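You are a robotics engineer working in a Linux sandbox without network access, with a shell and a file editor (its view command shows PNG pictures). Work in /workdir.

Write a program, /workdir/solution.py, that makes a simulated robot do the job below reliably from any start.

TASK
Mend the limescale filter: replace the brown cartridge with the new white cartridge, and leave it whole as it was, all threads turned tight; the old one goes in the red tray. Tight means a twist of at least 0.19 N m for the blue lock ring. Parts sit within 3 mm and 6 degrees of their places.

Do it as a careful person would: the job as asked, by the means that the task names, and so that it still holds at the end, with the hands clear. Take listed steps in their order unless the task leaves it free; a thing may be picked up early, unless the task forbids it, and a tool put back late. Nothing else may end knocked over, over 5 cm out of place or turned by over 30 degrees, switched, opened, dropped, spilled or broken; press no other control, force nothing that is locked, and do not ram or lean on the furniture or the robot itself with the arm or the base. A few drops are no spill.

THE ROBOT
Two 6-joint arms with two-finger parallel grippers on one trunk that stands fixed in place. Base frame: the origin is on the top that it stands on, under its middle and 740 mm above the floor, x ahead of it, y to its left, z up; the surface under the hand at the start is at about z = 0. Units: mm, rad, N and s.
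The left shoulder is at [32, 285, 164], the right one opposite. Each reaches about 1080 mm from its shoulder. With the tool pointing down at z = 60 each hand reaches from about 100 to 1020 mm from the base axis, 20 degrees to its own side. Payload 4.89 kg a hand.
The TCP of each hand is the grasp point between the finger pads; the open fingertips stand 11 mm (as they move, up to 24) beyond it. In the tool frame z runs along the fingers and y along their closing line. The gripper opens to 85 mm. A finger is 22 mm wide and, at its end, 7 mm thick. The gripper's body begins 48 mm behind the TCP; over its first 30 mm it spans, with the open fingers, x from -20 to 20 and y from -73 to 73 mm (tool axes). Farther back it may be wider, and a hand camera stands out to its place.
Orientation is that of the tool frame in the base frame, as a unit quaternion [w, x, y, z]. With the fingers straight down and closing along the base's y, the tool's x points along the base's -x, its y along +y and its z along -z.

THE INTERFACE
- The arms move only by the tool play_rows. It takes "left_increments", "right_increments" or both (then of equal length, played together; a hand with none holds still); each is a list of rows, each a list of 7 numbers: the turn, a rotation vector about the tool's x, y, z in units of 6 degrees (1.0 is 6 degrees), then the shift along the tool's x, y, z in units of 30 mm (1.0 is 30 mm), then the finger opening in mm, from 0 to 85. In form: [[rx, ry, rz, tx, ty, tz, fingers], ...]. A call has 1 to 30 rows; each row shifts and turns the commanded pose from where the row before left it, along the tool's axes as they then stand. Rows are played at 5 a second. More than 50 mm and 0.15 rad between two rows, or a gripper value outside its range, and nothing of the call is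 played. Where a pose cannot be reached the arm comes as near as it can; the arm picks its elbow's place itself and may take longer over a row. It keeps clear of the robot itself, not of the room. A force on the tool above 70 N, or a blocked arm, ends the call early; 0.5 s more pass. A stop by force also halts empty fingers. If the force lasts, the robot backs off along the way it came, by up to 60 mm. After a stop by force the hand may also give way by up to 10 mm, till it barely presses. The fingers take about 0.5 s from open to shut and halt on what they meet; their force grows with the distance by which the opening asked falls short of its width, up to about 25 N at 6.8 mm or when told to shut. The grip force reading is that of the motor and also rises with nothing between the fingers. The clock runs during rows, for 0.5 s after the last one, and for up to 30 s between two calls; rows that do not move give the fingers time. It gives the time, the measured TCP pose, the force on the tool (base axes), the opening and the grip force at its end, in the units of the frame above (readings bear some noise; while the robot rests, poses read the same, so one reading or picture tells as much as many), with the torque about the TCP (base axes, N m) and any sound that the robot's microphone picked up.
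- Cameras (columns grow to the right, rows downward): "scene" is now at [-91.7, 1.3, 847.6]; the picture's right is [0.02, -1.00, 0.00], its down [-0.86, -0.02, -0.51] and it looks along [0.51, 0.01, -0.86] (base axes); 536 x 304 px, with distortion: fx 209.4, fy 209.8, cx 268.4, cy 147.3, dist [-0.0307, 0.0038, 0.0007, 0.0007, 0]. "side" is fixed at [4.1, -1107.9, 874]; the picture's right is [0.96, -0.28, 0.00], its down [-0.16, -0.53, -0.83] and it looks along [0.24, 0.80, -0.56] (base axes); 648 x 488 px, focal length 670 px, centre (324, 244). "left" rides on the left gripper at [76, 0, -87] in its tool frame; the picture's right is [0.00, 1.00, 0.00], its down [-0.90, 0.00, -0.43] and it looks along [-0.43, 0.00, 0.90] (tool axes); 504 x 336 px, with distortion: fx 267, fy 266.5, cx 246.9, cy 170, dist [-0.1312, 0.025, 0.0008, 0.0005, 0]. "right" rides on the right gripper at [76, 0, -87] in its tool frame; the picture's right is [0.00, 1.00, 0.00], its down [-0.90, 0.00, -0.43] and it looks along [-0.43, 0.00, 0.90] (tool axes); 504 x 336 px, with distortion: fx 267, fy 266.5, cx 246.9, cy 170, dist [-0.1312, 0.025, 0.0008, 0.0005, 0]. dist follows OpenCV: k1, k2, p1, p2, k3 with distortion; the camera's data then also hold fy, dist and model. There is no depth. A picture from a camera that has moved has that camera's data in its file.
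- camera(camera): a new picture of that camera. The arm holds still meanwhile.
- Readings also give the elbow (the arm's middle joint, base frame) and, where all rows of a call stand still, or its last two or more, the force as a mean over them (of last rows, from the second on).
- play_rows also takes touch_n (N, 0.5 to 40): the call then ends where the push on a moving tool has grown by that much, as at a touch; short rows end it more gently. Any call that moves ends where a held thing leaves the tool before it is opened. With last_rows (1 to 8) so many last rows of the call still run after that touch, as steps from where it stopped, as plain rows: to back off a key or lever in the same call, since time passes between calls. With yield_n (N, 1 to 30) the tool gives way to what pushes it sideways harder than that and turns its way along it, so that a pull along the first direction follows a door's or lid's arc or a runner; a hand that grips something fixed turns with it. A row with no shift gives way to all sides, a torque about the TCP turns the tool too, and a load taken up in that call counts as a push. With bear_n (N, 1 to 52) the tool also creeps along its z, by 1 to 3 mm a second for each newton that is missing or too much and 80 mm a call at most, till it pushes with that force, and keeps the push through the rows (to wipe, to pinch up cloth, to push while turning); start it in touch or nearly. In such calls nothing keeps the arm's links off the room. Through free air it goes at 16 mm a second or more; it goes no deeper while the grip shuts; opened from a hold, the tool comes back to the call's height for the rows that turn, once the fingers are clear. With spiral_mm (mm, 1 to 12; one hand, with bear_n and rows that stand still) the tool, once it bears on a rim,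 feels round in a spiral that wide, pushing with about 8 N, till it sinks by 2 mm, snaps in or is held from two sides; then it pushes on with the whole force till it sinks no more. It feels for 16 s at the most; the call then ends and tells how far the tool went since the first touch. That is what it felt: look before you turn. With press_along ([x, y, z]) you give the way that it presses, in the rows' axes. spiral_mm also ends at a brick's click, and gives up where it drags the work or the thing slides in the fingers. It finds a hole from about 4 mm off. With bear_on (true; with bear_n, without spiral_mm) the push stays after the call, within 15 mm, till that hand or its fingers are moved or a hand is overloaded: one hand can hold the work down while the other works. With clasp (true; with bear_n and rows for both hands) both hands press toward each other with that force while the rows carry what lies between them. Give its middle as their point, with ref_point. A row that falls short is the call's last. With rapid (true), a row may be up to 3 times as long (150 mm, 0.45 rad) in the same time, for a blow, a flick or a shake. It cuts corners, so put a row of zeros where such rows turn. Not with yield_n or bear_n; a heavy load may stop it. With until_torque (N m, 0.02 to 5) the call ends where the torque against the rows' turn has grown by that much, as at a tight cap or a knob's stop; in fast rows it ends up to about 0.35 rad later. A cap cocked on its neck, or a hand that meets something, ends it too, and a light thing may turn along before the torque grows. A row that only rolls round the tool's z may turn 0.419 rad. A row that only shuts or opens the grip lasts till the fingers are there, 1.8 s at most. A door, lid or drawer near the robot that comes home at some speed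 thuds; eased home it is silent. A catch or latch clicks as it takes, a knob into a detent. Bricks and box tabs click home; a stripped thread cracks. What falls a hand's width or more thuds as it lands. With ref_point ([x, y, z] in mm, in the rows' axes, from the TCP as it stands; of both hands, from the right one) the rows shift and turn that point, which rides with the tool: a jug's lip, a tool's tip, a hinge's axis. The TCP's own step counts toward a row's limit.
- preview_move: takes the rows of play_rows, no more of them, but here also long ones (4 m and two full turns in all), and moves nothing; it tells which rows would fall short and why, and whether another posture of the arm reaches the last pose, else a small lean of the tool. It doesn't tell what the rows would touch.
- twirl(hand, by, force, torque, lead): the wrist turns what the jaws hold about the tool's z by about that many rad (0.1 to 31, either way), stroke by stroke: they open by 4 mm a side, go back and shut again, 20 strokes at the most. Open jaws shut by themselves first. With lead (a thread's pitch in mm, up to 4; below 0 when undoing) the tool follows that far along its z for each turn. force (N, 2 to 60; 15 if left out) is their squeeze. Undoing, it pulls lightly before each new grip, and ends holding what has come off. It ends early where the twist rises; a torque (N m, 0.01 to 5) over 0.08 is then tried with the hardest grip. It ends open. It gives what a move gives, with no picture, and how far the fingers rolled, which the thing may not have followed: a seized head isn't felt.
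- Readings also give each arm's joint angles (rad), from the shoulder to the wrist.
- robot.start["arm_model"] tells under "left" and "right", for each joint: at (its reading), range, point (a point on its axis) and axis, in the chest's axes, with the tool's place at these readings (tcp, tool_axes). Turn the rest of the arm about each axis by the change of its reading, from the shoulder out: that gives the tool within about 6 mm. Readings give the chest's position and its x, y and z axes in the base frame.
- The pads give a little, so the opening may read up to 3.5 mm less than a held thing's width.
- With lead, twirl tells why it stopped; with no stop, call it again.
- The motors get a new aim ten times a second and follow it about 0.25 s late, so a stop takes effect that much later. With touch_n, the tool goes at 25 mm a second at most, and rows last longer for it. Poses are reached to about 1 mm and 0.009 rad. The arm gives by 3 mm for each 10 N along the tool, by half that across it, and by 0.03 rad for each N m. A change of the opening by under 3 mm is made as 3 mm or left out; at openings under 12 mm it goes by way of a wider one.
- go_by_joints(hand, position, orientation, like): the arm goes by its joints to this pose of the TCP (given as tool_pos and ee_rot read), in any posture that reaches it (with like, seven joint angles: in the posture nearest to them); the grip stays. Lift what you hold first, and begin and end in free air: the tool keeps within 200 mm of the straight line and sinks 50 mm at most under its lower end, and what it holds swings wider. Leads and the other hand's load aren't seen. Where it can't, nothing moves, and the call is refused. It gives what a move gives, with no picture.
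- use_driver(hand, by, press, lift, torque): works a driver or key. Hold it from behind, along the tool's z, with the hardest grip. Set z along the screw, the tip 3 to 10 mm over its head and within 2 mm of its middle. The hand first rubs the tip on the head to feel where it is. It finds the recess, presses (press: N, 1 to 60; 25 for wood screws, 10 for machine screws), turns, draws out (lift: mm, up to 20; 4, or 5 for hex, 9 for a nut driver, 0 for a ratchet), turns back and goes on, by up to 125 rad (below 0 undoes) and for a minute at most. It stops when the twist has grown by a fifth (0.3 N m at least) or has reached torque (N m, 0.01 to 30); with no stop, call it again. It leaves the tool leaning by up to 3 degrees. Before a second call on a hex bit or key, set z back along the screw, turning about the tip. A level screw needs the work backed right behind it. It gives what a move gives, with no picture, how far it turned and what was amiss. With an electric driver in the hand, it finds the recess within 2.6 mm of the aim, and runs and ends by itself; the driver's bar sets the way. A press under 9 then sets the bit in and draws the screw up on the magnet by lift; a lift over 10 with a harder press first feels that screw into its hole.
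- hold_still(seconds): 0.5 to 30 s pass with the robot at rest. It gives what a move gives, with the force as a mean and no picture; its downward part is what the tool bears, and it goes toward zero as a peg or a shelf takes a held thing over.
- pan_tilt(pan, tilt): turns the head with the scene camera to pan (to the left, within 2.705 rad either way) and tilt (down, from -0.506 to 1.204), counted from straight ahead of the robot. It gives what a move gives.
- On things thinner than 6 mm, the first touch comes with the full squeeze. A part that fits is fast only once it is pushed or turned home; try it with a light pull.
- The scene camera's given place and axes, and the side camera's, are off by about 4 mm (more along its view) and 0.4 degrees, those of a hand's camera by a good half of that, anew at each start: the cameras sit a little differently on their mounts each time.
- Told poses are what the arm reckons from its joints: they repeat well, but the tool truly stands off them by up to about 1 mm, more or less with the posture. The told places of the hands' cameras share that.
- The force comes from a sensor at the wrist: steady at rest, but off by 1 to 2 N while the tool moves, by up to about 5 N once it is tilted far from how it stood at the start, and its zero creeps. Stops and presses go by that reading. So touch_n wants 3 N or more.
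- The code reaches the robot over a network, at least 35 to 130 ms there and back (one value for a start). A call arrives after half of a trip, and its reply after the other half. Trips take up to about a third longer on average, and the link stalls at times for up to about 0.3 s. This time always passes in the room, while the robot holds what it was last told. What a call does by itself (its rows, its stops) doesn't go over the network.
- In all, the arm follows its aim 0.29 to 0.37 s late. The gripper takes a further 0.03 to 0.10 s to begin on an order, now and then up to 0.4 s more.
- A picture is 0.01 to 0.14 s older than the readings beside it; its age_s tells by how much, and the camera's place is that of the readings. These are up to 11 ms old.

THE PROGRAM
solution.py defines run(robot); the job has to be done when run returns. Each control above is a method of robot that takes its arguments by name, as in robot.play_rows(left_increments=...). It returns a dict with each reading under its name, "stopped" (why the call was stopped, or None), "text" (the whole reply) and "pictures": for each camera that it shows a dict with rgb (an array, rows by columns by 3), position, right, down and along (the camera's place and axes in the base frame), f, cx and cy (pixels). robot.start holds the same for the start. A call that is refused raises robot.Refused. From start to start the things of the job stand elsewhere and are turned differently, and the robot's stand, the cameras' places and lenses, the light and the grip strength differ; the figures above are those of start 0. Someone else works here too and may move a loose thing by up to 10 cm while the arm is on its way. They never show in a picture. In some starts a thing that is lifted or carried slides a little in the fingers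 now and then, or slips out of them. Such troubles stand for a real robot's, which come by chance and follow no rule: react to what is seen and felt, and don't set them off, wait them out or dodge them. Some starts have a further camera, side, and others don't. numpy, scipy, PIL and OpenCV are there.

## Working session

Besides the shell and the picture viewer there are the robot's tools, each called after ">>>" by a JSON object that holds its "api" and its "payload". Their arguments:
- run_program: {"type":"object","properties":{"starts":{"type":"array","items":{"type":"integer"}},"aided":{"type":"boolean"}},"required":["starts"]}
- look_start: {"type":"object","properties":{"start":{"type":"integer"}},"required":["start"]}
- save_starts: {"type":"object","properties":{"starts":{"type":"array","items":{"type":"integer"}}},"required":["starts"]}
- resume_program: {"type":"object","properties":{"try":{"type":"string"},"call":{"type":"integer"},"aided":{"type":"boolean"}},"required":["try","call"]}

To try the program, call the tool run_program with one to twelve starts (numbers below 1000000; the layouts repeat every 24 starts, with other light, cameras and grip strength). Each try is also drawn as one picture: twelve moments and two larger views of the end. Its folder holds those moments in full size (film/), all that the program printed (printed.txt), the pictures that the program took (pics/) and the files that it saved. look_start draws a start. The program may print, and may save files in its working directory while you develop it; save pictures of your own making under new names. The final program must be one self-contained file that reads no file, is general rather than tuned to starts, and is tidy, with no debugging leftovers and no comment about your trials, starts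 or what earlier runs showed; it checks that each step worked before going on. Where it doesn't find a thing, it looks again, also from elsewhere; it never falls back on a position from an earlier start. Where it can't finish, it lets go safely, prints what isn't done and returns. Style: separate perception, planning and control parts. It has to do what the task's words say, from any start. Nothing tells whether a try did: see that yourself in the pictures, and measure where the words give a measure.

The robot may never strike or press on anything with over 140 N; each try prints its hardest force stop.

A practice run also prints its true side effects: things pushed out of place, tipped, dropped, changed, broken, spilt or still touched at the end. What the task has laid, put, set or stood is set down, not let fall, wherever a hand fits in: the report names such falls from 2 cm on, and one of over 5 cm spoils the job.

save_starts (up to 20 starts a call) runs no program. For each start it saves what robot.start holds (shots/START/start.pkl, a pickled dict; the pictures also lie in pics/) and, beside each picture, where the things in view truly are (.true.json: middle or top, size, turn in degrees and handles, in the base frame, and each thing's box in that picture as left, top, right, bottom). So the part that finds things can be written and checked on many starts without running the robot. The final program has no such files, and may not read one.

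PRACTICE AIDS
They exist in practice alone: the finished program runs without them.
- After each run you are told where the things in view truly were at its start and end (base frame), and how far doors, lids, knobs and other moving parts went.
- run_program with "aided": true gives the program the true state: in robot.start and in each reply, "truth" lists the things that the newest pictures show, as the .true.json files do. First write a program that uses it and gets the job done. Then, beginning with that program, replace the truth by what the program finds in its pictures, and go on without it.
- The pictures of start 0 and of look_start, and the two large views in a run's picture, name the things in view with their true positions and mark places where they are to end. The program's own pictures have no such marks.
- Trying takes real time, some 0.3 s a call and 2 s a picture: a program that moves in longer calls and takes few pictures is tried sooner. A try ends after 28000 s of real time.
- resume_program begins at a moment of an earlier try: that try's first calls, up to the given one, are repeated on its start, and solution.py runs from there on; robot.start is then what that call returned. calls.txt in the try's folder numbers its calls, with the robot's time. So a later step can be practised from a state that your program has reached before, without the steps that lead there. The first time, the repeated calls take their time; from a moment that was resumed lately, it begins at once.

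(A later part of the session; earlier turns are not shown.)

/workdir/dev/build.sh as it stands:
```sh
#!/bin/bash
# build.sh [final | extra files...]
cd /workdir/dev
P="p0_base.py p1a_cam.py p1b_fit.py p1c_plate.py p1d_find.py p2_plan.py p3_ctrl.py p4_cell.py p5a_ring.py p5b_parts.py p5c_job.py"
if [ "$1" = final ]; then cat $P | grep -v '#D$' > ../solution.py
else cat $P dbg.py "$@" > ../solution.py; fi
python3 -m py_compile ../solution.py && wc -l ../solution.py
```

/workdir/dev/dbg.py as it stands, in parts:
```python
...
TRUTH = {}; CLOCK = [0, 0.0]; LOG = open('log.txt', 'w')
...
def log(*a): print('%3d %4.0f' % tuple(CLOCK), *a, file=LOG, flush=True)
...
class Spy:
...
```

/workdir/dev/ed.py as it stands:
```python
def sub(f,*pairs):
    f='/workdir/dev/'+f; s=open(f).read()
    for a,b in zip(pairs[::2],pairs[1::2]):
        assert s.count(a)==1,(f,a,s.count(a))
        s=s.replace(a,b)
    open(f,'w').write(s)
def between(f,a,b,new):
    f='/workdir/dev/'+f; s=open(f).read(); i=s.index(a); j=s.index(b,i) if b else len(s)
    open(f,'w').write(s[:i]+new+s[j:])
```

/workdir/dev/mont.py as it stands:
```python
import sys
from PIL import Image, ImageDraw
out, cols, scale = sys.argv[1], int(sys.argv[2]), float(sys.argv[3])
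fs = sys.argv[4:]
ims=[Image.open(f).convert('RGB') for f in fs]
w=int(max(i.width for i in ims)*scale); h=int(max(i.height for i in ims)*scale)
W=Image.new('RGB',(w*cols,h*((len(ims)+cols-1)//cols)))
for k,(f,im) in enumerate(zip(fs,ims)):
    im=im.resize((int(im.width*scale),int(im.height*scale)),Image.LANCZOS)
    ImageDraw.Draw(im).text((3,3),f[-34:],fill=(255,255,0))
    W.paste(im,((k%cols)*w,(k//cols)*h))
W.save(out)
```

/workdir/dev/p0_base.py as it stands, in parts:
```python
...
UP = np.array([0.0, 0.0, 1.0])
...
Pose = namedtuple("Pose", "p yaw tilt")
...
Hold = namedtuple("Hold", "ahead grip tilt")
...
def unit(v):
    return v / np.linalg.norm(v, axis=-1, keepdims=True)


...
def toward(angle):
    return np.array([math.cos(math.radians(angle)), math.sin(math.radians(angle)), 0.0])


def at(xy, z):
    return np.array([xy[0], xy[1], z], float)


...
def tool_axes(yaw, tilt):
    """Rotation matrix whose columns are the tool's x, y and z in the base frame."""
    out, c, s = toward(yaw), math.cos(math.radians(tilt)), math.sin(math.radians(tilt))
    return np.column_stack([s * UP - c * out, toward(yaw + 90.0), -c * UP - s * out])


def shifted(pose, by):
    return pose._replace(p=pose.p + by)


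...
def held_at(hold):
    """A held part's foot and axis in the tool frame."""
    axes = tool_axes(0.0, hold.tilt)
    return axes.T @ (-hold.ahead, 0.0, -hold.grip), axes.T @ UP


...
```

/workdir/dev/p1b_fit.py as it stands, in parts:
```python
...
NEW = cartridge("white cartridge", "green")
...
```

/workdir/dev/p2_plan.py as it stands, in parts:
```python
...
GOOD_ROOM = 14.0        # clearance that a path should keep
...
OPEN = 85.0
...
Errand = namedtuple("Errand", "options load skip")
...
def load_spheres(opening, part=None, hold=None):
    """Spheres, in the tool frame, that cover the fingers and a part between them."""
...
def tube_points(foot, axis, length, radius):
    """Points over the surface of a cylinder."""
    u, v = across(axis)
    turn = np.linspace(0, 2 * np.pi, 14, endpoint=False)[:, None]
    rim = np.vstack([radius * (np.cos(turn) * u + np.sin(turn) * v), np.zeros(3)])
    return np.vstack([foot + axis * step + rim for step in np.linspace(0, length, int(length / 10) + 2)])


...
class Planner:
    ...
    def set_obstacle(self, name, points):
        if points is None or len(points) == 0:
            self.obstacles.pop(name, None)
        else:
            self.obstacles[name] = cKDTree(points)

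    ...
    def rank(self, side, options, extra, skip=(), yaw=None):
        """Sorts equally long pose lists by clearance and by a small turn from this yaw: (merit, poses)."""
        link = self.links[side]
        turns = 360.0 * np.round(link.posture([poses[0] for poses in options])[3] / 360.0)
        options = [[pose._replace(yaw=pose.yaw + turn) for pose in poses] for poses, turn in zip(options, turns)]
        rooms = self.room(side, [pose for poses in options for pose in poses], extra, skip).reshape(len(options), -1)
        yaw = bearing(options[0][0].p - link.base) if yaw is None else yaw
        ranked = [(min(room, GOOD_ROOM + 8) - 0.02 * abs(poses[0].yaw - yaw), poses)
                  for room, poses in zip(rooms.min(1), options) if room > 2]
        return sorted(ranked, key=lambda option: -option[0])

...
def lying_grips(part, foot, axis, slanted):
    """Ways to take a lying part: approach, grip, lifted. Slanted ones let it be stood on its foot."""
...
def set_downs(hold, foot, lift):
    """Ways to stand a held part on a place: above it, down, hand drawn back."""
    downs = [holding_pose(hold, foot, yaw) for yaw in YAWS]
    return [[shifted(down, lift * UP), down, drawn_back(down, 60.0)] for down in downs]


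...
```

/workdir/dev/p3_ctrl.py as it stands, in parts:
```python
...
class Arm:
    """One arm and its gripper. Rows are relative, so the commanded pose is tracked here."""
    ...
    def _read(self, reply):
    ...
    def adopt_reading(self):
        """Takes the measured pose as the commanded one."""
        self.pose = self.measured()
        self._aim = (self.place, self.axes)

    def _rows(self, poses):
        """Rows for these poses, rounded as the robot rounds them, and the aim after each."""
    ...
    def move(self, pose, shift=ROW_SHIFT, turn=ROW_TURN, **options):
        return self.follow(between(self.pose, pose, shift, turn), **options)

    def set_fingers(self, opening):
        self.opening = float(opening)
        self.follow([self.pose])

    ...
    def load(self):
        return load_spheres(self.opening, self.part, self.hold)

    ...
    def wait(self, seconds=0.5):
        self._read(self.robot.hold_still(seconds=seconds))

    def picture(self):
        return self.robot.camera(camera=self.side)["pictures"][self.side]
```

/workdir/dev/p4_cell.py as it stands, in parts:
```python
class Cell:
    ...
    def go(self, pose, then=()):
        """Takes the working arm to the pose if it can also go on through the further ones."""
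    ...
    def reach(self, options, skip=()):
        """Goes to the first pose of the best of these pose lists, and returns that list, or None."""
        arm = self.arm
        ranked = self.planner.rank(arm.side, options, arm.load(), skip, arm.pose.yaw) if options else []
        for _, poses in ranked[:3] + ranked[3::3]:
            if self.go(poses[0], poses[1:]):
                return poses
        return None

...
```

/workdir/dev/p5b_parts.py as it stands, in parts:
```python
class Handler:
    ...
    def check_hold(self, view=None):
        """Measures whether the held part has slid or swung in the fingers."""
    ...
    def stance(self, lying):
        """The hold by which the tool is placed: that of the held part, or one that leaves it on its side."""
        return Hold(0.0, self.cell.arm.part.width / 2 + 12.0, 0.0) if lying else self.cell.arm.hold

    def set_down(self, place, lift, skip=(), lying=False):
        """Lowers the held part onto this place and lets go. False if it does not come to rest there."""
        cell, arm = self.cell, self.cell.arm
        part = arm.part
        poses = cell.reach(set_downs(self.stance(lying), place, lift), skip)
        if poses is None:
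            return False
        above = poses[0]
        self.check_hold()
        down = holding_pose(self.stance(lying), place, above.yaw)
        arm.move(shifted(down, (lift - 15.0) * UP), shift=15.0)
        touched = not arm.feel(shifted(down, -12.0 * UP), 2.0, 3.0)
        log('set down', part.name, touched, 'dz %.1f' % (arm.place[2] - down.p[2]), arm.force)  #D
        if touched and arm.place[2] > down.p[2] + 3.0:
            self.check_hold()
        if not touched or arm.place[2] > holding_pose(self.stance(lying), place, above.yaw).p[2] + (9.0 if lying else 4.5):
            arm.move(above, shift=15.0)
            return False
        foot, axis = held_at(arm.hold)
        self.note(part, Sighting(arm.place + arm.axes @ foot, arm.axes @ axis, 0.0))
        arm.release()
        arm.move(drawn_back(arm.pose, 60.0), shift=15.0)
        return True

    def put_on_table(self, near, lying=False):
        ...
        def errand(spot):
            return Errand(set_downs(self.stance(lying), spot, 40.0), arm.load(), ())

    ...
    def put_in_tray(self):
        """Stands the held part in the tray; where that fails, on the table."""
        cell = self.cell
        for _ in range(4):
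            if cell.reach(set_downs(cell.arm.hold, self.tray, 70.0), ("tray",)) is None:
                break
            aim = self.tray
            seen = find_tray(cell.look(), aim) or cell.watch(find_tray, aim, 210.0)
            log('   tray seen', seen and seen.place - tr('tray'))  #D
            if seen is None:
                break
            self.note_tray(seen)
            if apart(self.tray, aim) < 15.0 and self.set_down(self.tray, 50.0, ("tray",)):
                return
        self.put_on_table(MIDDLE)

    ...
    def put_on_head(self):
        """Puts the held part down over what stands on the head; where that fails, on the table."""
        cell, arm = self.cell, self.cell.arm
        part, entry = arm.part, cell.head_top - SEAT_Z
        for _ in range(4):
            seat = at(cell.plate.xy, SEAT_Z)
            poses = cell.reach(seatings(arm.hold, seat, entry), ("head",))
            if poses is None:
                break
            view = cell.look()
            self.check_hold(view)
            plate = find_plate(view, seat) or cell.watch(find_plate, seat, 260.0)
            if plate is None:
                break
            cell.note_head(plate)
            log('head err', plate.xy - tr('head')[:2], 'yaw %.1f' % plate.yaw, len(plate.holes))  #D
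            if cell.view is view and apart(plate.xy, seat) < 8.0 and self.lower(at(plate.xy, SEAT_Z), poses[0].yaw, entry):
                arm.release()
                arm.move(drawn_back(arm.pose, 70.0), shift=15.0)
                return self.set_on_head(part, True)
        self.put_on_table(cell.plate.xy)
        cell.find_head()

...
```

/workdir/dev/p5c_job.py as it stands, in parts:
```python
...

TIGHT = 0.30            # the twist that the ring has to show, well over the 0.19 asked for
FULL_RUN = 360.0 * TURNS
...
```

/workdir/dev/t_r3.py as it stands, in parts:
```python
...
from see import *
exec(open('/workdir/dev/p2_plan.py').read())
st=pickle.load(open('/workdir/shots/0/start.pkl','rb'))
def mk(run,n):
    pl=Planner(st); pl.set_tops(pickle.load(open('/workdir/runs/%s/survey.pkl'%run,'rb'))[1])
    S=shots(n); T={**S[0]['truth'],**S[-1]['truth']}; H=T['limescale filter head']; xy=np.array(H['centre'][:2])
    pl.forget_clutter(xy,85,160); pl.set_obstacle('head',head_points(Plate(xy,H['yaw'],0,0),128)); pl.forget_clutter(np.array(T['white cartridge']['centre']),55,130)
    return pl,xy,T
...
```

```bash
cd /workdir/dev && python3 - <<'EOF'
from ed import *
sub('p5b_parts.py',
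'''    def set_down(self, place, lift, skip=(), lying=False):
        """Lowers the held part onto this place and lets go. False if it does not come to rest there."""
        cell, arm = self.cell, self.cell.arm
        part = arm.part
        poses = cell.reach(set_downs(self.stance(lying), place, lift), skip)
''','''    def ways_down(self, place, lift, lying):
        """Ways to put the held part on a place; a lying one is laid so that the hand can stand it up from there."""
        planner, arm = self.cell.planner, self.cell.arm

        def can_stand_up(pose):
            foot, axis = (tool_axes(pose.yaw, pose.tilt) @ vector for vector in held_at(arm.hold))
            grips = lying_grips(arm.part, pose.p + foot, unit(axis * (1, 1, 0)), True)
            return any(merit > GOOD_ROOM + 3 for merit, _ in planner.rank(arm.side, grips, load_spheres(OPEN)))

        return [way for way in set_downs(self.stance(lying), place, lift) if not lying or can_stand_up(way[1])]

    def set_down(self, place, lift, skip=(), lying=False):
        """Lowers the held part onto this place and lets go. False if it does not come to rest there."""
        cell, arm = self.cell, self.cell.arm
        part = arm.part
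        poses = cell.reach(self.ways_down(place, lift, lying), skip)
''',
'return Errand(set_downs(self.stance(lying), spot, 40.0), arm.load(), ())','return Errand(self.ways_down(spot, 40.0, lying), arm.load(), ())',
'''            self.check_hold(view)
            plate =''','''            self.check_hold(view)
            if abs(arm.hold.grip - part.grip) > 14.0 or abs(arm.hold.tilt) > 8.0:
                break
            plate =''',
'''where that fails, on the table."""
        cell, arm = self.cell, self.cell.arm
        part, entry''','''if that fails or the part has slid, on the table."""
        cell, arm = self.cell, self.cell.arm
        part, entry''')
sub('p2_plan.py','''        link = self.links[side]
        turns = 360.0''','''        if not options:
            return []
        link = self.links[side]
        turns = 360.0''')
sub('p4_cell.py','skip, arm.pose.yaw) if options else []','skip, arm.pose.yaw)')
EOF
cat > t_l2.py <<'EOF'
from t_r3 import *
for run,n,side,dome in (('022_start27',3,'right',(299,70)),('022_start44',20,'left',(380,22))):
    pl,xy,T=mk(run,n); pl.set_obstacle('dome',tube_points(at(dome,0),UP,86,29))
    hold=Hold(-13,38,-90); t=time.time()
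    for spot in ((378,-13),(410,138),(330,150),(330,-100),(450,0),(450,-100)):
        out=[]
        for way in set_downs(Hold(0,26,0),at(spot,0),40):
            pose=way[1]; foot, axis = (tool_axes(pose.yaw, pose.tilt) @ vector for vector in held_at(hold))
            r=pl.rank(side,lying_grips(NEW,pose.p+foot,axis,True),load_spheres(85))
            out.append(int(r[0][0]) if r else 0)
        print(run,spot,out)
    print(time.time()-t)
EOF
python3 t_l2.py
```

```text
022_start27 (378, -13) [4, 5, 11, 20, 18, 18, 21, 20, 20, 19, 19, 19, 19, 19, 21, 21, 16, 1, 4, 7, 0, 0, 0, 13]
022_start27 (410, 138) [18, 0, 0, 0, 14, 21, 19, 20, 20, 20, 20, 19, 20, 21, 18, 0, 18, 18, 21, 21, 20, 20, 18, 20]
022_start27 (330, 150) [0, 0, 0, 0, 0, 0, 0, 0, 0, 0, 0, 7, 20, 12, 0, 0, 0, 0, 0, 9, 16, 16, 6, 0]
022_start27 (330, -100) [0, 0, 0, 0, 0, 0, 0, 0, 0, 0, 0, 0, 0, 0, 0, 6, 0, 0, 0, 0, 0, 0, 0, 1]
022_start27 (450, 0) [20, 21, 21, 21, 21, 21, 21, 5, 0, 5, 19, 19, 19, 18, 21, 21, 21, 21, 21, 20, 19, 18, 3, 7]
022_start27 (450, -100) [7, 0, 0, 0, 0, 0, 0, 0, 0, 0, 0, 0, 0, 0, 0, 0, 4, 11, 19, 11, 6, 3, 0, 0]
0.5057909488677979
022_start44 (378, -13) [0, 0, 2, 11, 17, 19, 19, 0, 0, 0, 0, 0, 0, 0, 0, 0, 0, 0, 0, 0, 0, 0, 0, 0]
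022_start44 (410, 138) [17, 9, 9, 12, 0, 0, 0, 10, 8, 6, 20, 21, 21, 21, 20, 20, 20, 20, 20, 21, 21, 21, 21, 21]
022_start44 (330, 150) [13, 20, 20, 0, 0, 6, 2, 0, 0, 6, 0, 10, 21, 20, 20, 20, 20, 20, 20, 21, 21, 11, 0, 2]
022_start44 (330, -100) [18, 6, 0, 0, 0, 2, 0, 0, 0, 0, 0, 0, 0, 0, 1, 0, 0, 0, 4, 7, 0, 0, 21, 20]
022_start44 (450, 0) [0, 0, 0, 0, 0, 0, 0, 0, 10, 0, 19, 21, 21, 20, 20, 18, 4, 0, 0, 0, 0, 0, 0, 0]
022_start44 (450, -100) [0, 0, 0, 0, 0, 0, 0, 0, 0, 0, 0, 0, 0, 0, 4, 16, 20, 20, 11, 0, 0, 0, 0, 0]
0.4719362258911133
```

```bash
cd /workdir/dev && python3 - <<'EOF'
from ed import *
sub('p5c_job.py','TIGHT = 0.30 ','TIGHT = 0.28 ')
EOF
./build.sh && python3 lint.py
```

```text
1885 ../solution.py
undefined set()
unused ['run', '__getattr__']
attrs {'append'}
long [1321, 1866, 1872]
```

>>> {"api": "run_program", "payload": {"starts": [27,44,25,33,40,46,30,32], "aided": true}}

```text
start 27: the program ran to its end; ended at 807 s after 536 calls; force stops 0; side effects: none; picture: runs/023_start27/film.png
truly, at the start (base frame, mm): limescale filter head middle [174.0, 39.0, 29.0], turned -67.0 degrees; white cartridge middle [220.0, 312.0, 14.0], turned 27.0 degrees; clear filter dome middle [174.0, 39.0, 85.0], turned -67.0 degrees; blue lock ring middle [174.0, 39.0, 52.0], turned -67.0 degrees; brown cartridge middle [174.0, 39.0, 80.0], turned -67.0 degrees; scale scrap top [275.0, -156.0, 4.0], turned -60.0 degrees; blue pyjama top middle [499.0, 468.0, 23.0], its own corners (two of the hem, then the upper outer ends) [[410.0, 448.0, 2.0], [480.0, 389.0, 15.0], [554.0, 380.0, 11.0], [464.0, 569.0, 1.0]], the middle of its top edge [606.0, 434.0, 14.0], 24% lying open; limescale filter leaflet middle [542.0, -322.0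, 133.0], turned -96.0 degrees; cartridge stand middle [237.0, 221.0, 10.0], turned -61.0 degrees; red tray middle [275.0, -156.0, 15.0], turned -60.0 degrees
truly, at the end (base frame, mm): limescale filter head middle [173.0, 39.0, 29.0], turned -68.0 degrees; white cartridge middle [173.0, 40.0, 80.0], turned 58.0 degrees; clear filter dome middle [173.0, 39.0, 85.0], turned -67.0 degrees; blue lock ring middle [173.0, 39.0, 52.0], turned 65.0 degrees; brown cartridge middle [274.0, -157.0, 42.0], turned -64.0 degrees; scale scrap top [275.0, -156.0, 4.0], turned -60.0 degrees; muddy handkerchief middle [-303.0, -732.0, 21.0], its own corners [[-183.0, -652.0, 21.0], [-376.0, -612.0, 21.0], [-417.0, -807.0, 21.0], [-224.0, -847.0, 21.0]], 100% lying open
Done.

start 44: the program ran to its end; ended at 874 s after 586 calls; force stops 0; side effects: none; picture: runs/023_start44/film.png
truly, at the start (base frame, mm): limescale filter head middle [250.0, 23.0, 29.0], turned -106.0 degrees; white cartridge middle [112.0, 113.0, 14.0], turned 161.0 degrees; clear filter dome middle [250.0, 23.0, 85.0], turned -106.0 degrees; blue lock ring middle [250.0, 23.0, 52.0], turned -106.0 degrees; brown cartridge middle [250.0, 23.0, 80.0], turned -106.0 degrees; scale scrap top [229.0, -335.0, 4.0], turned -122.0 degrees; limescale filter leaflet middle [464.0, -360.0, 133.0], turned -96.0 degrees; blue pyjama top middle [449.0, 368.0, 23.0], its own corners (two of the hem, then the upper outer ends) [[360.0, 348.0, 2.0], [430.0, 289.0, 15.0], [504.0, 280.0, 11.0], [414.0, 469.0, 1.0]], the middle of its top edge [556.0, 334.0, 14.0], 24% lying open
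truly, at the end (base frame, mm): limescale filter head middle [249.0, 26.0, 29.0], turned -106.0 degrees; white cartridge middle [250.0, 26.0, 80.0], turned 162.0 degrees; clear filter dome middle [250.0, 25.0, 85.0], turned -106.0 degrees; blue lock ring middle [249.0, 26.0, 52.0], turned -17.0 degrees; brown cartridge middle [228.0, -334.0, 42.0], turned -107.0 degrees; scale scrap top [229.0, -335.0, 4.0], turned -122.0 degrees; muddy handkerchief middle [-353.0, -832.0, 21.0], its own corners [[-233.0, -752.0, 21.0], [-426.0, -712.0, 21.0], [-467.0, -907.0, 21.0], [-274.0, -947.0, 21.0]], 100% lying open
Done.

start 25: the program ran to its end; ended at 721 s after 508 calls; force stops 0; side effects: none; picture: runs/023_start25/film.png
truly, at the start (base frame, mm): limescale filter head middle [277.0, 5.0, 29.0], turned -86.0 degrees; white cartridge middle [248.0, 211.0, 46.0], turned -2.0 degrees; clear filter dome middle [277.0, 5.0, 85.0], turned -86.0 degrees; blue lock ring middle [277.0, 5.0, 52.0], turned -86.0 degrees; brown cartridge middle [277.0, 5.0, 80.0], turned -86.0 degrees; scale scrap top [237.0, -218.0, 4.0], turned -75.0 degrees; limescale filter leaflet middle [495.0, -370.0, 133.0], turned -81.0 degrees; blue pyjama top middle [499.0, 418.0, 23.0], its own corners (two of the hem, then the upper outer ends) [[410.0, 398.0, 2.0], [480.0, 339.0, 15.0], [554.0, 330.0, 11.0], [464.0, 519.0, 1.0]], the middle of its top edge [606.0, 384.0, 14.0], 24% lying open
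truly, at the end (base frame, mm): limescale filter head middle [278.0, 6.0, 29.0], turned -87.0 degrees; white cartridge middle [279.0, 5.0, 80.0], turned -3.0 degrees; clear filter dome middle [279.0, 5.0, 85.0], turned -88.0 degrees; blue lock ring middle [278.0, 6.0, 52.0], turned -9.0 degrees; brown cartridge middle [237.0, -219.0, 42.0], turned -86.0 degrees; scale scrap top [237.0, -218.0, 4.0], turned -75.0 degrees; muddy handkerchief middle [-303.0, -782.0, 21.0], its own corners [[-183.0, -702.0, 21.0], [-376.0, -662.0, 21.0], [-417.0, -857.0, 21.0], [-224.0, -897.0, 21.0]], 100% lying open
Done.

start 33: the simulator could not run this start; take another

start 40: the program ran to its end; ended at 726 s after 528 calls; force stops 0; side effects: none; picture: runs/023_start40/film.png
truly, at the start (base frame, mm): limescale filter head middle [175.0, 74.0, 29.0], turned -28.0 degrees; white cartridge middle [152.0, 219.0, 46.0], turned -38.0 degrees; clear filter dome middle [175.0, 74.0, 85.0], turned -28.0 degrees; blue lock ring middle [175.0, 74.0, 52.0], turned -28.0 degrees; brown cartridge middle [175.0, 74.0, 80.0], turned -28.0 degrees; scale scrap top [85.0, -231.0, 4.0], turned -79.0 degrees; blue pyjama top middle [399.0, 418.0, 23.0], its own corners (two of the hem, then the upper outer ends) [[310.0, 398.0, 2.0], [380.0, 339.0, 15.0], [454.0, 330.0, 11.0], [364.0, 519.0, 1.0]], the middle of its top edge [506.0, 384.0, 14.0], 24% lying open; limescale filter leaflet middle [419.0, -329.0, 133.0], turned -87.0 degrees
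truly, at the end (base frame, mm): limescale filter head middle [178.0, 75.0, 29.0], turned -29.0 degrees; white cartridge middle [177.0, 75.0, 80.0], turned -43.0 degrees; clear filter dome middle [178.0, 74.0, 85.0], turned -33.0 degrees; blue lock ring middle [178.0, 75.0, 52.0], turned 55.0 degrees; brown cartridge middle [85.0, -233.0, 42.0], turned -42.0 degrees; scale scrap top [85.0, -231.0, 4.0], turned -79.0 degrees; muddy handkerchief middle [-403.0, -782.0, 21.0], its own corners [[-283.0, -702.0, 21.0], [-476.0, -662.0, 21.0], [-517.0, -857.0, 21.0], [-324.0, -897.0, 21.0]], 100% lying open; damp guest towel middle [-48.0, -822.0, 35.0], its own corners [[43.0, -791.0, 23.0], [-56.0, -736.0, 23.0], [-206.0, -914.0, 23.0], [49.0, -928.0, 24.0]], 49% lying open
Done.

start 46: the program ran to its end; ended at 736 s after 468 calls; force stops 0; side effects: none; picture: runs/023_start46/film.png
truly, at the start (base frame, mm): limescale filter head middle [212.0, 85.0, 29.0], turned -134.0 degrees; white cartridge middle [196.0, 276.0, 46.0], turned -175.0 degrees; clear filter dome middle [212.0, 85.0, 85.0], turned -134.0 degrees; blue lock ring middle [212.0, 85.0, 52.0], turned -134.0 degrees; brown cartridge middle [212.0, 85.0, 80.0], turned -134.0 degrees; scale scrap top [251.0, -166.0, 4.0], turned -94.0 degrees; blue pyjama top middle [499.0, 468.0, 23.0], its own corners (two of the hem, then the upper outer ends) [[410.0, 448.0, 2.0], [480.0, 389.0, 15.0], [554.0, 380.0, 11.0], [464.0, 569.0, 1.0]], the middle of its top edge [606.0, 434.0, 14.0], 24% lying open; red tray middle [251.0, -166.0, 15.0], turned -94.0 degrees; cartridge stand middle [224.0, 271.0, 10.0], turned -114.0 degrees; limescale filter leaflet middle [527.0, -317.0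, 133.0], turned -84.0 degrees
truly, at the end (base frame, mm): limescale filter head middle [212.0, 84.0, 29.0], turned -136.0 degrees; white cartridge middle [212.0, 85.0, 80.0], turned -176.0 degrees; clear filter dome middle [212.0, 85.0, 85.0], turned -138.0 degrees; blue lock ring middle [212.0, 84.0, 52.0], turned -26.0 degrees; brown cartridge middle [251.0, -168.0, 42.0], turned -134.0 degrees; scale scrap top [251.0, -166.0, 4.0], turned -94.0 degrees; muddy handkerchief middle [-303.0, -732.0, 21.0], its own corners [[-183.0, -652.0, 21.0], [-376.0, -612.0, 21.0], [-417.0, -807.0, 21.0], [-224.0, -847.0, 21.0]], 100% lying open
Done.

start 30: the program ran to its end; ended at 702 s after 466 calls; force stops 0; side effects: none; picture: runs/023_start30/film.png
truly, at the start (base frame, mm): limescale filter head middle [251.0, 40.0, 29.0], turned -117.0 degrees; white cartridge middle [384.0, 296.0, 14.0], turned -24.0 degrees; clear filter dome middle [251.0, 40.0, 85.0], turned -117.0 degrees; blue lock ring middle [251.0, 40.0, 52.0], turned -117.0 degrees; brown cartridge middle [251.0, 40.0, 80.0], turned -117.0 degrees; scale scrap top [360.0, -305.0, 4.0], turned -85.0 degrees; limescale filter leaflet middle [611.0, -327.0, 133.0], turned -75.0 degrees; red tray middle [360.0, -305.0, 15.0], turned -85.0 degrees; blue pyjama top middle [599.0, 418.0, 23.0], its own corners (two of the hem, then the upper outer ends) [[510.0, 398.0, 2.0], [580.0, 339.0, 15.0], [654.0, 330.0, 11.0], [564.0, 519.0, 1.0]], the middle of its top edge [706.0, 384.0, 14.0], 24% lying open; cartridge stand middle [314.0, 217.0, 10.0], turned -98.0 degrees
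truly, at the end (base frame, mm): limescale filter head middle [252.0, 40.0, 29.0], turned -117.0 degrees; white cartridge middle [252.0, 41.0, 80.0], turned 42.0 degrees; clear filter dome middle [252.0, 40.0, 85.0], turned -117.0 degrees; blue lock ring middle [252.0, 40.0, 52.0], turned 17.0 degrees; brown cartridge middle [360.0, -306.0, 42.0], turned -117.0 degrees; scale scrap top [360.0, -305.0, 4.0], turned -85.0 degrees; muddy handkerchief middle [-203.0, -782.0, 21.0], its own corners [[-83.0, -702.0, 21.0], [-276.0, -662.0, 21.0], [-317.0, -857.0, 21.0], [-124.0, -897.0, 21.0]], 100% lying open
Done.

start 32: the program ran to its end; ended at 726 s after 484 calls; force stops 0; side effects: none; picture: runs/023_start32/film.png
truly, at the start (base frame, mm): limescale filter head middle [263.0, 20.0, 29.0], turned -96.0 degrees; white cartridge middle [350.0, 274.0, 14.0], turned -15.0 degrees; clear filter dome middle [263.0, 20.0, 85.0], turned -96.0 degrees; blue lock ring middle [263.0, 20.0, 52.0], turned -96.0 degrees; brown cartridge middle [263.0, 20.0, 80.0], turned -96.0 degrees; scale scrap top [375.0, -283.0, 4.0], turned -62.0 degrees; limescale filter leaflet middle [632.0, -311.0, 133.0], turned -97.0 degrees; red tray middle [375.0, -283.0, 15.0], turned -62.0 degrees; blue pyjama top middle [599.0, 418.0, 23.0], its own corners (two of the hem, then the upper outer ends) [[510.0, 398.0, 2.0], [580.0, 339.0, 15.0], [654.0, 330.0, 11.0], [564.0, 519.0, 1.0]], the middle of its top edge [706.0, 384.0, 14.0], 24% lying open; cartridge stand middle [303.0, 168.0, 10.0], turned -76.0 degrees
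truly, at the end (base frame, mm): limescale filter head middle [264.0, 19.0, 29.0], turned -97.0 degrees; white cartridge middle [265.0, 19.0, 80.0], turned -89.0 degrees; clear filter dome middle [264.0, 18.0, 85.0], turned -96.0 degrees; blue lock ring middle [264.0, 19.0, 52.0], turned 32.0 degrees; brown cartridge middle [374.0, -284.0, 42.0], turned -97.0 degrees; scale scrap top [375.0, -283.0, 4.0], turned -62.0 degrees; muddy handkerchief middle [-203.0, -782.0, 21.0], its own corners [[-83.0, -702.0, 21.0], [-276.0, -662.0, 21.0], [-317.0, -857.0, 21.0], [-124.0, -897.0, 21.0]], 100% lying open
Done.
```

```bash
cd /workdir && cat > dev/an.sh <<'EOF'
#!/bin/bash
for d in /workdir/runs/$1_start*; do echo "## $(basename $d)"; grep -E "stop |missed|SLIPPED|hold changed|lower dome|again|spiral|twist|no way|refuses|TROUBLE|stuck|text|break|on head. dome|candidate.*candidate" $d/log.txt | grep -v "twist 0.0\|twist -0" | sed 's/np.float64//g; s/dome with the lock ring/dome/; s/stopped in row//; s/; the commanded pose is now the measured one//' | cut -c1-${W:-130}; done
EOF
chmod +x dev/an.sh; dev/an.sh 023
```

```text
## 023_start25
163  201    break 0.35 [ 1.3 -0.4 10.2]
340  477 lower dome short 5.8 F [-0.3 -0.1 -2.2]
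341  479    again short 0.3 F [-0.1 -0.3  0.2]
347  484    on head? dome 6.2 sup 0.73
465  660    turned 1070 [0.0, 0.04, -0.04, 0.02, -0.05, -0.02, -0.14, -0.05, -0.02, -0.01, 0.1] twist 0.21
481  680    turned 1082 [0.0, 0.22, 0.38, 0.4] twist 0.21
495  697    turned 1090 [0.0, 0.28, 0.85] twist 0.68
502  704    on head? dome 0.4 sup 0.56
## 023_start27
155  196    break 0.30 [-0.5 -1.6 20.5]
389  580 lower dome short 5.6 F [ 0.2  0.6 -0.5]
390  582    again short -0.1 F [0.4 0.9 0.4]
398  589    on head? dome 5.7 sup 0.60
494  747    turned 1070 [0.0, -0.03, 0.04, -0.06, -0.08, -0.14, -0.09, 0.03, -0.03, 0.09, 0.1] twist 0.18
509  766    turned 1078 [0.0, 0.36, 0.39] twist 0.26
523  782    turned 1086 [0.0, 0.36, 0.89] twist 0.68
530  789    on head? dome -0.0 sup 0.58
## 023_start30
146  190    break 0.33 [-1.4  1.1 22.7]
332  491 lower dome short 5.5 F [ 0.5 -0.4 -1.5]
333  493    again short -0.0 F [ 0.7 -0.1  0.9]
339  498    on head? dome 5.1 sup 0.58
437  656    turned 1070 [0.0, 0.07, 0.09, 0.05, 0.09, 0.06, 0.06, 0.07, 0.17, 0.23, 0.33] twist 0.21
455  679    turned 1090 [0.0, 0.26, 0.34, 0.34, 0.38, 0.87] twist 0.79
460  685    on head? dome 1.3 sup 0.67
## 023_start32
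166  210    break 0.26 [-0.9  5.5 20.4]
352  510 lower dome short 5.3 F [-0.1  0.3 -1.2]
353  512    again short 0.1 F [0.3 0.  0.9]
359  517    on head? dome 5.3 sup 0.56
457  680    turned 1070 [0.0, 0.06, 0.08, 0.05, 0.05, 0.04, -0.0, 0.06, 0.08, 0.08, 0.09] twist 0.24
473  701    turned 1082 [0.0, 0.3, 0.38, 0.38] twist 0.31
478  707    on head? dome 0.2 sup 0.69
## 023_start40
162  196    break 0.37 [-3.7 -0.1 27.9]
363  490 lower dome short 5.9 F [-0.1  0.5  0.2]
364  492    again short 1.3 F [-0.4  0.4  0.5]
370  497    on head? dome 7.4 sup 0.62
515  700    turned 1094 [0.0, 0.21, 0.18, 0.33, 0.31, 0.31, 1.28] twist 1.27
522  708    on head? dome 1.3 sup 0.58
## 023_start44
178  243    break 0.33 [-2.1 -4.  25.1]
430  627 lower dome short 5.9 F [-0.1  0.5 -0.3]
431  628    again short 0.4 F [-0.1  0.1  0.4]
437  633    on head? dome 7.2 sup 0.71
557  833    turned 1070 [0.0, 0.03, -0.0, 0.05, 0.08, 0.02, -0.01, 0.09, 0.22, 0.22, 0.28] twist 0.26
573  850    turned 1086 [0.0, 0.29, 0.38, 0.28, 0.7] twist 0.67
580  857    on head? dome 1.3 sup 0.65
## 023_start46
149  199    break 0.42 [-2.8 -1.1 11.1]
335  521 lower dome short 5.5 F [-0.4  0.  -2.5]
336  523    again short 1.6 F [ 0.1 -0.7  0.1]
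344  530    on head? dome 5.8 sup 0.56
438  686    turned 1070 [0.0, 0.02, -0.04, -0.05, -0.0, 0.04, 0.08, 0.14, 0.21, 0.19, 0.15] twist 0.20
455  709    turned 1086 [0.0, 0.24, 0.36, 0.32, 0.65] twist 0.60
462  717    on head? dome 1.5 sup 0.69
```

```bash
cd /workdir && for d in runs/02[23]_start*; do echo "$(basename $d) found:$(grep -c 'found ' $d/log.txt) cand:$(grep -c candidate $d/log.txt) $(grep 'saw ' $d/log.txt | sed 's/.*err //; s/support//' | head -4 | tr '\n' ' ')"; done; grep -h "set down" runs/023*/log.txt | sed 's/dome with the lock ring/dome/' | awk '{print $5, $(NF-3), $(NF-4), $(NF-5)}' | tr '\n' ';' | cut -c1-900
```

```text
022_start26 found:2 cand:4 [2.7 1.5 2.9]  0.50 [1.5 0.6 0.7]  0.79 [-0.  -0.2  1. ]  0.99 [0.1 0.  0.2]  0.90 
022_start27 found:2 cand:3 [ 0.4  0.6 -0.2]  0.75 [0.9 0.2 0.3]  0.78 [0.4 0.1 0.8]  0.79 [0.9 0.1 0.7]  0.82 
022_start38 found:1 cand:4 [-1.9  1.4  2.7]  0.85 [0.4 0.4 0.3]  0.96 [-0.6  0.4  0.2]  0.83 
022_start44 found:5 cand:4 [ 0.2 -0.3  0.4]  0.80 [-0.9  0.5  0.1]  0.80 [-0.4  0.   0.6]  0.81 [0.1 0.6 0.7]  0.81 
023_start25 found:1 cand:4 [ 0.1 -0.1  0.1]  0.94 [-0.9  0.1  0.1]  0.88 
023_start27 found:1 cand:3 [0.8 0.6 0.3]  0.71 [ 0.9 -0.1  0.8]  0.90 [ 0.1  0.5 -0.9]  0.93 [-0.   0.8  0.1]  0.88 
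023_start30 found:1 cand:3 [0.1 0.1 0.8]  0.79 [-0.6  0.1 -0.1]  0.91 [-0.4  0.8 -0. ]  0.83 
023_start32 found:1 cand:3 [ 1.  -0.6  1. ]  0.80 [-0.3 -1.   0.5]  0.90 [ 0.4  0.5 -0.1]  0.85 
023_start40 found:1 cand:3 [ 0.5  0.3 -0.4]  0.86 [-0.6  0.8  0.1]  0.69 
023_start44 found:1 cand:4 [ 0.1 -0.   0.5]  0.81 [-0.6  0.2 -0.1]  0.84 [-1.2  0.4  1.6]  0.99 [-0.8  0.4  0.1]  0.81 
023_start46 found:1 cand:3 [ 0.7 -0.2 -0.6]  0.88 [ 0.5  0.2 -0.1]  0.81 
dome -0.2 dz True;brown [ -0.1 dz;dome 0.0 dz True;brown 0.3 dz True;white 1.4 dz True;white 1.5 dz True;dome [ -0.3 dz;brown [ 0.1 dz;white [ 0.7 dz;dome 0.0 dz True;brown 0.1 dz True;white 0.7 dz True;dome -0.3 dz True;brown -0.6 dz True;dome 0.2 dz True;brown 0.1 dz True;white 1.2 dz True;white 0.7 dz True;dome 0.0 dz True;brown -0.1 dz True;
```

View /workdir/runs/023_start44/film.png

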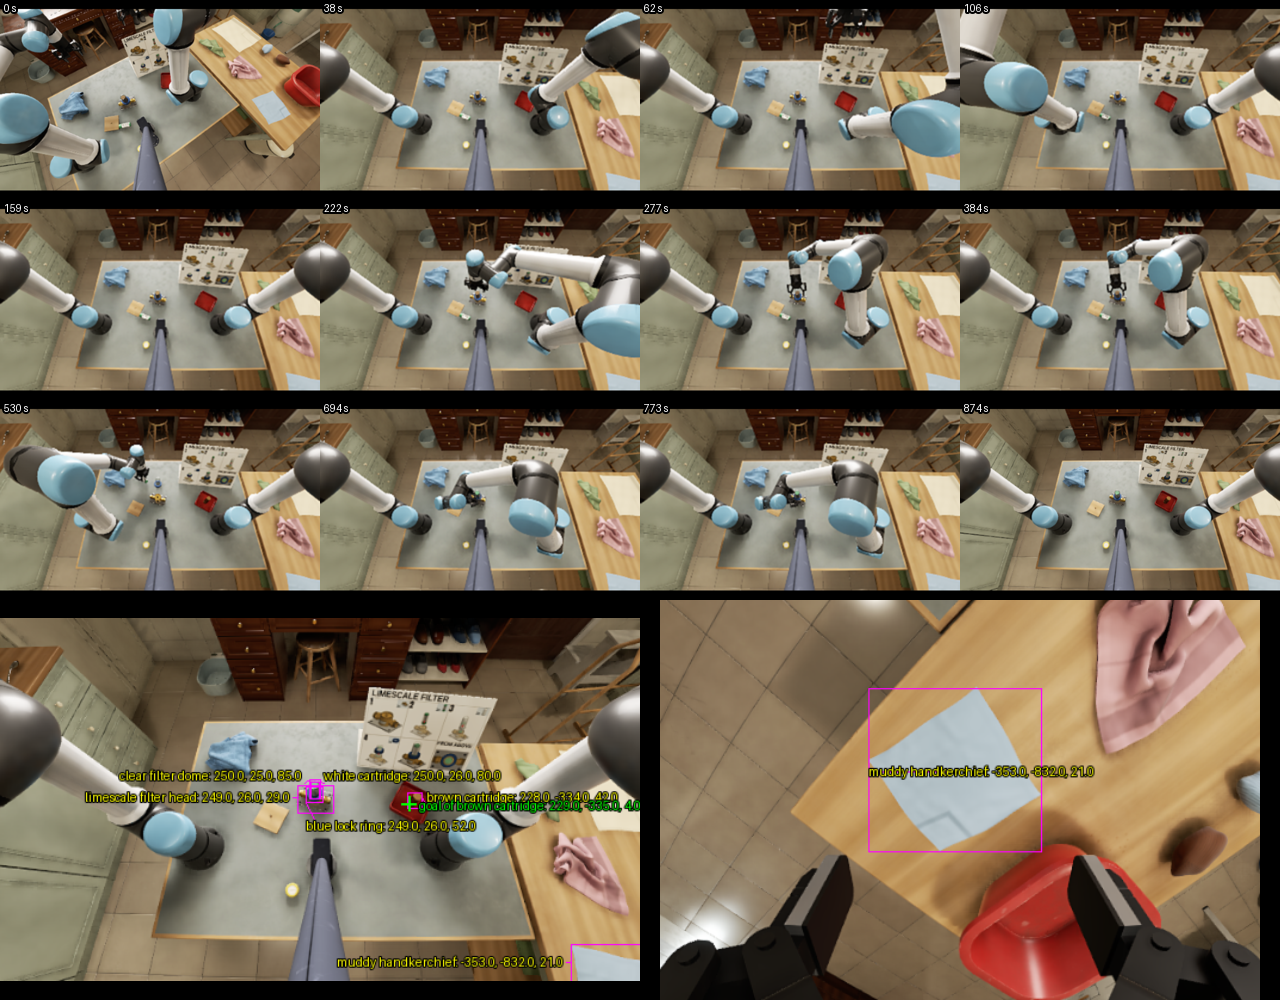

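```bash
cd /workdir && cat dev/x1.py; grep -n "gripped dome\|spot\|set down dome\|== \|calibrated" runs/023_start30/log.txt | cut -c1-140
```

```text
def run(robot):
    robot = Spy(robot)
    arm = Arm(robot, 'right'); arm.opening = 29.0
    arm.wait(); arm.picture()
    yaw = arm.pose.yaw
    H = np.array([278.6, 5.2, 0.]); hold = Hold(-0.2, 62.9, 0.0)
    for off in ((0,0),(1.5,0),(0,-2.5),(-2.5,2.5),(4,0)):
        aim = holding_pose(hold, at(H[:2] + off, SEAT_Z), yaw)
        arm.move(raised(arm.pose, aim.p[2] + 88), shift=10.)
        arm.move(shifted(aim, 84 * UP)); arm.settle()
        arm.feel(shifted(aim, -8 * UP), 1.8, 3.5)
        log('OFF', off, 'short %.1f' % (arm.place[2] - aim.p[2]), arm.force)
        for k in range(3):
            if arm.place[2] - aim.p[2] < 1.5: break
            r = robot.play_rows(right_increments=[[0,0,0,0,0,0,29.]], bear_n=8, spiral_mm=4)
            arm._read(r); arm.adopt_reading()
            log('   spiral short %.1f' % (arm.place[2] - aim.p[2]), (arm.place - aim.p)[:2], arm.force, 'tilt %.1f' % arm.pose.tilt, [l[:230] for l in r['text'].split('\n') if not l.startswith(('left', 'right_', 'time', 'chest', 'head'))])
        arm.picture(); log('   head', tr('head'), 'dome', tr('dome'), TRUTH['clear filter dome']['tilt'], 'ring', tr('ring'))
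        H = H + np.round(tr('head') - H) * (np.abs(tr('head') - H) > 1.2)
1:  0    0 == find the parts
10:111  145 == undo the lock ring
11:135  172 calibrated left 5 [-0.05, 1.94, -4.79, 0.15, 0.02, 0.01] worst 0.46 err [ 0.5 -0.2]
27:217  327 == set the dome aside
29:225  338 gripped dome with the lock ring left w 37.2 yaw 45 [-0.2 63.6 -0. ] F [ 0.4 -0.1  0.3] off [ 0.1 -0.3  0.6]
34:227  343 spot [364.  -26.4   0. ]
42:232  352 set down dome with the lock ring True dz -0.3 [ 0.2 -0.1  0.6]
43:234  354 == put the brown cartridge in the red tray
56:264  392 == fit the white cartridge
61:275  412 spot [417.4 175.4   0. ]
78:314  462 == put the dome back
80:323  473 gripped dome with the lock ring left w 38.1 yaw 60 [ 0.1 63.5 -0.2] F [0.2 0.2 0.8] off [0.1 0.1 0.5]
97:339  498 == tighten the lock ring
111:460  685 == clear the hands
```

```bash
cd /workdir/dev && cat > x2.py <<'EOF'

def state(arm):
    for _ in range(2):
        arm.wait(1.0)
    arm.picture()
    d, r = TRUTH['clear filter dome'], TRUTH['blue lock ring']
    log('STATE dome', d, 'ring', r)
    return d, r

def run(robot):
    robot = Spy(robot)
    log(list(robot.start))
    arm = Arm(robot, 'left'); arm.opening = 29.0
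    yaw = arm.pose.yaw; shots = []
    home = at(arm.pose.p, 63)
    for h, v in ((40, 0), (90, 0), (140, 0), (60, 20), (100, 25), (140, 28), (160, 28), (160, 28)):
        d = toward(150)
        arm.move(Pose(home + h * UP - 3 * v * d, yaw, 0), shift=15.)
        rows, aims = arm._rows([shifted(arm.pose, k * v * d) for k in range(1, 7)])
        for row in rows[1:]: row[6] = 44.0
        arm._read(robot.play_rows(left_increments=rows)); arm.opening = 44.; arm.wait(); arm.adopt_reading()
        arm.set_fingers(OPEN)
        arm.move(Pose(at(home, 230), yaw, 0))
        log('DROP', h, v)
        dome, ring = state(arm)
        if dome.get('tilt', 0) > 10: break
        c = np.array(dome['centre'], float)
        arm.move(Pose(at(c, 140), yaw, 0)); arm.set_fingers(64); arm.move(Pose(at(c, 63), yaw, 0), shift=15.); arm.set_fingers(29)
        arm.move(Pose(at(c, 100), yaw, 0), shift=15.)
    c = np.array(dome['centre'], float)
    for y in (yaw - 110, yaw - 55, yaw, yaw + 40):
        for z in (200, 140):
            arm.move(Pose(at(c, z), y, 0)); arm.wait(); arm.picture()
EOF
./build.sh x2.py
```

```text
1918 ../solution.py
```

>>> {"api": "resume_program", "payload": {"try": "023_start30", "call": 232, "aided": true}}

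```text
start 30: the program ran to its end; ended at 459 s after 84 calls; force stops 0; side effects: none; picture: runs/024_start30/film.png
truly, at the start (base frame, mm): limescale filter head middle [251.0, 40.0, 29.0], turned -117.0 degrees; white cartridge middle [384.0, 296.0, 14.0], turned -24.0 degrees; clear filter dome middle [251.0, 40.0, 85.0], turned -117.0 degrees; blue lock ring middle [251.0, 40.0, 52.0], turned -117.0 degrees; brown cartridge middle [251.0, 40.0, 80.0], turned -117.0 degrees; scale scrap top [360.0, -305.0, 4.0], turned -85.0 degrees; limescale filter leaflet middle [611.0, -327.0, 133.0], turned -75.0 degrees; red tray middle [360.0, -305.0, 15.0], turned -85.0 degrees; blue pyjama top middle [599.0, 418.0, 23.0], its own corners (two of the hem, then the upper outer ends) [[510.0, 398.0, 2.0], [580.0, 339.0, 15.0], [654.0, 330.0, 11.0], [564.0, 519.0, 1.0]], the middle of its top edge [706.0, 384.0, 14.0], 24% lying open; cartridge stand middle [314.0, 217.0, 10.0], turned -98.0 degrees
truly, at the end (base frame, mm): limescale filter head middle [251.0, 39.0, 29.0], turned -116.0 degrees; white cartridge middle [384.0, 296.0, 14.0], turned -24.0 degrees; clear filter dome middle [451.0, -95.0, 24.0], turned -144.0 degrees; blue lock ring middle [433.0, -72.0, 28.0], turned 41.0 degrees; brown cartridge middle [251.0, 39.0, 80.0], turned -116.0 degrees; scale scrap top [360.0, -305.0, 4.0], turned -85.0 degrees; red tray middle [360.0, -305.0, 15.0], turned -85.0 degrees; limescale filter leaflet middle [611.0, -327.0, 133.0], turned -75.0 degrees; cartridge stand middle [314.0, 217.0, 10.0], turned -98.0 degrees; muddy handkerchief middle [-203.0, -782.0, 21.0], its own corners [[-83.0, -702.0, 21.0], [-276.0, -662.0,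 21.0], [-317.0, -857.0, 21.0], [-124.0, -897.0, 21.0]], 100% lying open
```

```bash
cd /workdir; grep "DROP\|STATE\|^  0\|text" runs/024_start30/log.txt | sed "s/'name': '[a-z ]*', //g; s/'box[^]]*\]//g" | cut -c1-330; ls runs/024_start30/pics/*_left.png | tail -9 | xargs python3 dev/mont.py pics/m.png 3 0.85
```

```text
  0    0 ['stopped', 'text', 'time', 'left_tool_pos', 'left_ee_rot', 'left_force', 'left_wrist_torque', 'left_opening', 'left_grip_force', 'left_joint angles', 'left_elbow', 'right_tool_pos', 'right_ee_rot', 'right_force', 'right_wrist_torque', 'right_opening', 'right_grip_force', 'right_joint angles', 'right_elbow', "left joint
  5  360 DROP 40 0
  8  363 STATE dome {'centre': [361.0, -27.0, 43.0], 'size': [44.0, 44.0, 86.0], 'yaw': -125.0, 'tilt': 0, 'foot_top_z': [0.0, 86.0]} ring {'centre': [361.0, -27.0, 10.0], 'size': [58.0, 58.0, 18.0], 'yaw': 14.0, 'tilt': 0, 'foot_top_z': [0.0, 19.0]}
 15  374       text heard: thud
 18  377 DROP 90 0
 21  380 STATE dome {'centre': [364.0, -27.0, 43.0], 'size': [44.0, 44.0, 86.0], 'yaw': -123.0, 'tilt': 0, 'foot_top_z': [0.0, 86.0]} ring {'centre': [365.0, -27.0, 10.0], 'size': [58.0, 58.0, 18.0], 'yaw': 17.0, 'tilt': 0, 'foot_top_z': [0.0, 19.0]}
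 28  392       text heard: thud
 31  396 DROP 140 0
 34  399 STATE dome {'centre': [365.0, -26.0, 43.0], 'size': [44.0, 44.0, 86.0], 'yaw': -117.0, 'tilt': 0, 'foot_top_z': [0.0, 86.0]} ring {'centre': [365.0, -27.0, 10.0], 'size': [58.0, 58.0, 18.0], 'yaw': 25.0, 'tilt': 0, 'foot_top_z': [0.0, 19.0]}
 44  415 DROP 60 20
 47  418 STATE dome {'centre': [406.0, -57.0, 43.0], 'size': [44.0, 44.0, 86.0], 'yaw': -109.0, 'tilt': 0, 'foot_top_z': [0.0, 86.0]} ring {'centre': [407.0, -57.0, 10.0], 'size': [58.0, 58.0, 18.0], 'yaw': 30.0, 'tilt': 0, 'foot_top_z': [0.0, 19.0]}
 54  429       text heard: thud
 57  433 DROP 100 25
 60  436 STATE dome {'centre': [451.0, -95.0, 24.0], 'size': [44.0, 44.0, 86.0], 'yaw': -144.0, 'tilt': 99, 'foot_top_z': [-9.0, 57.0]} ring {'centre': [433.0, -72.0, 28.0], 'size': [58.0, 58.0, 18.0], 'yaw': 41.0, 'tilt': 90, 'foot_top_z': [-7.0, 64.0]}
```

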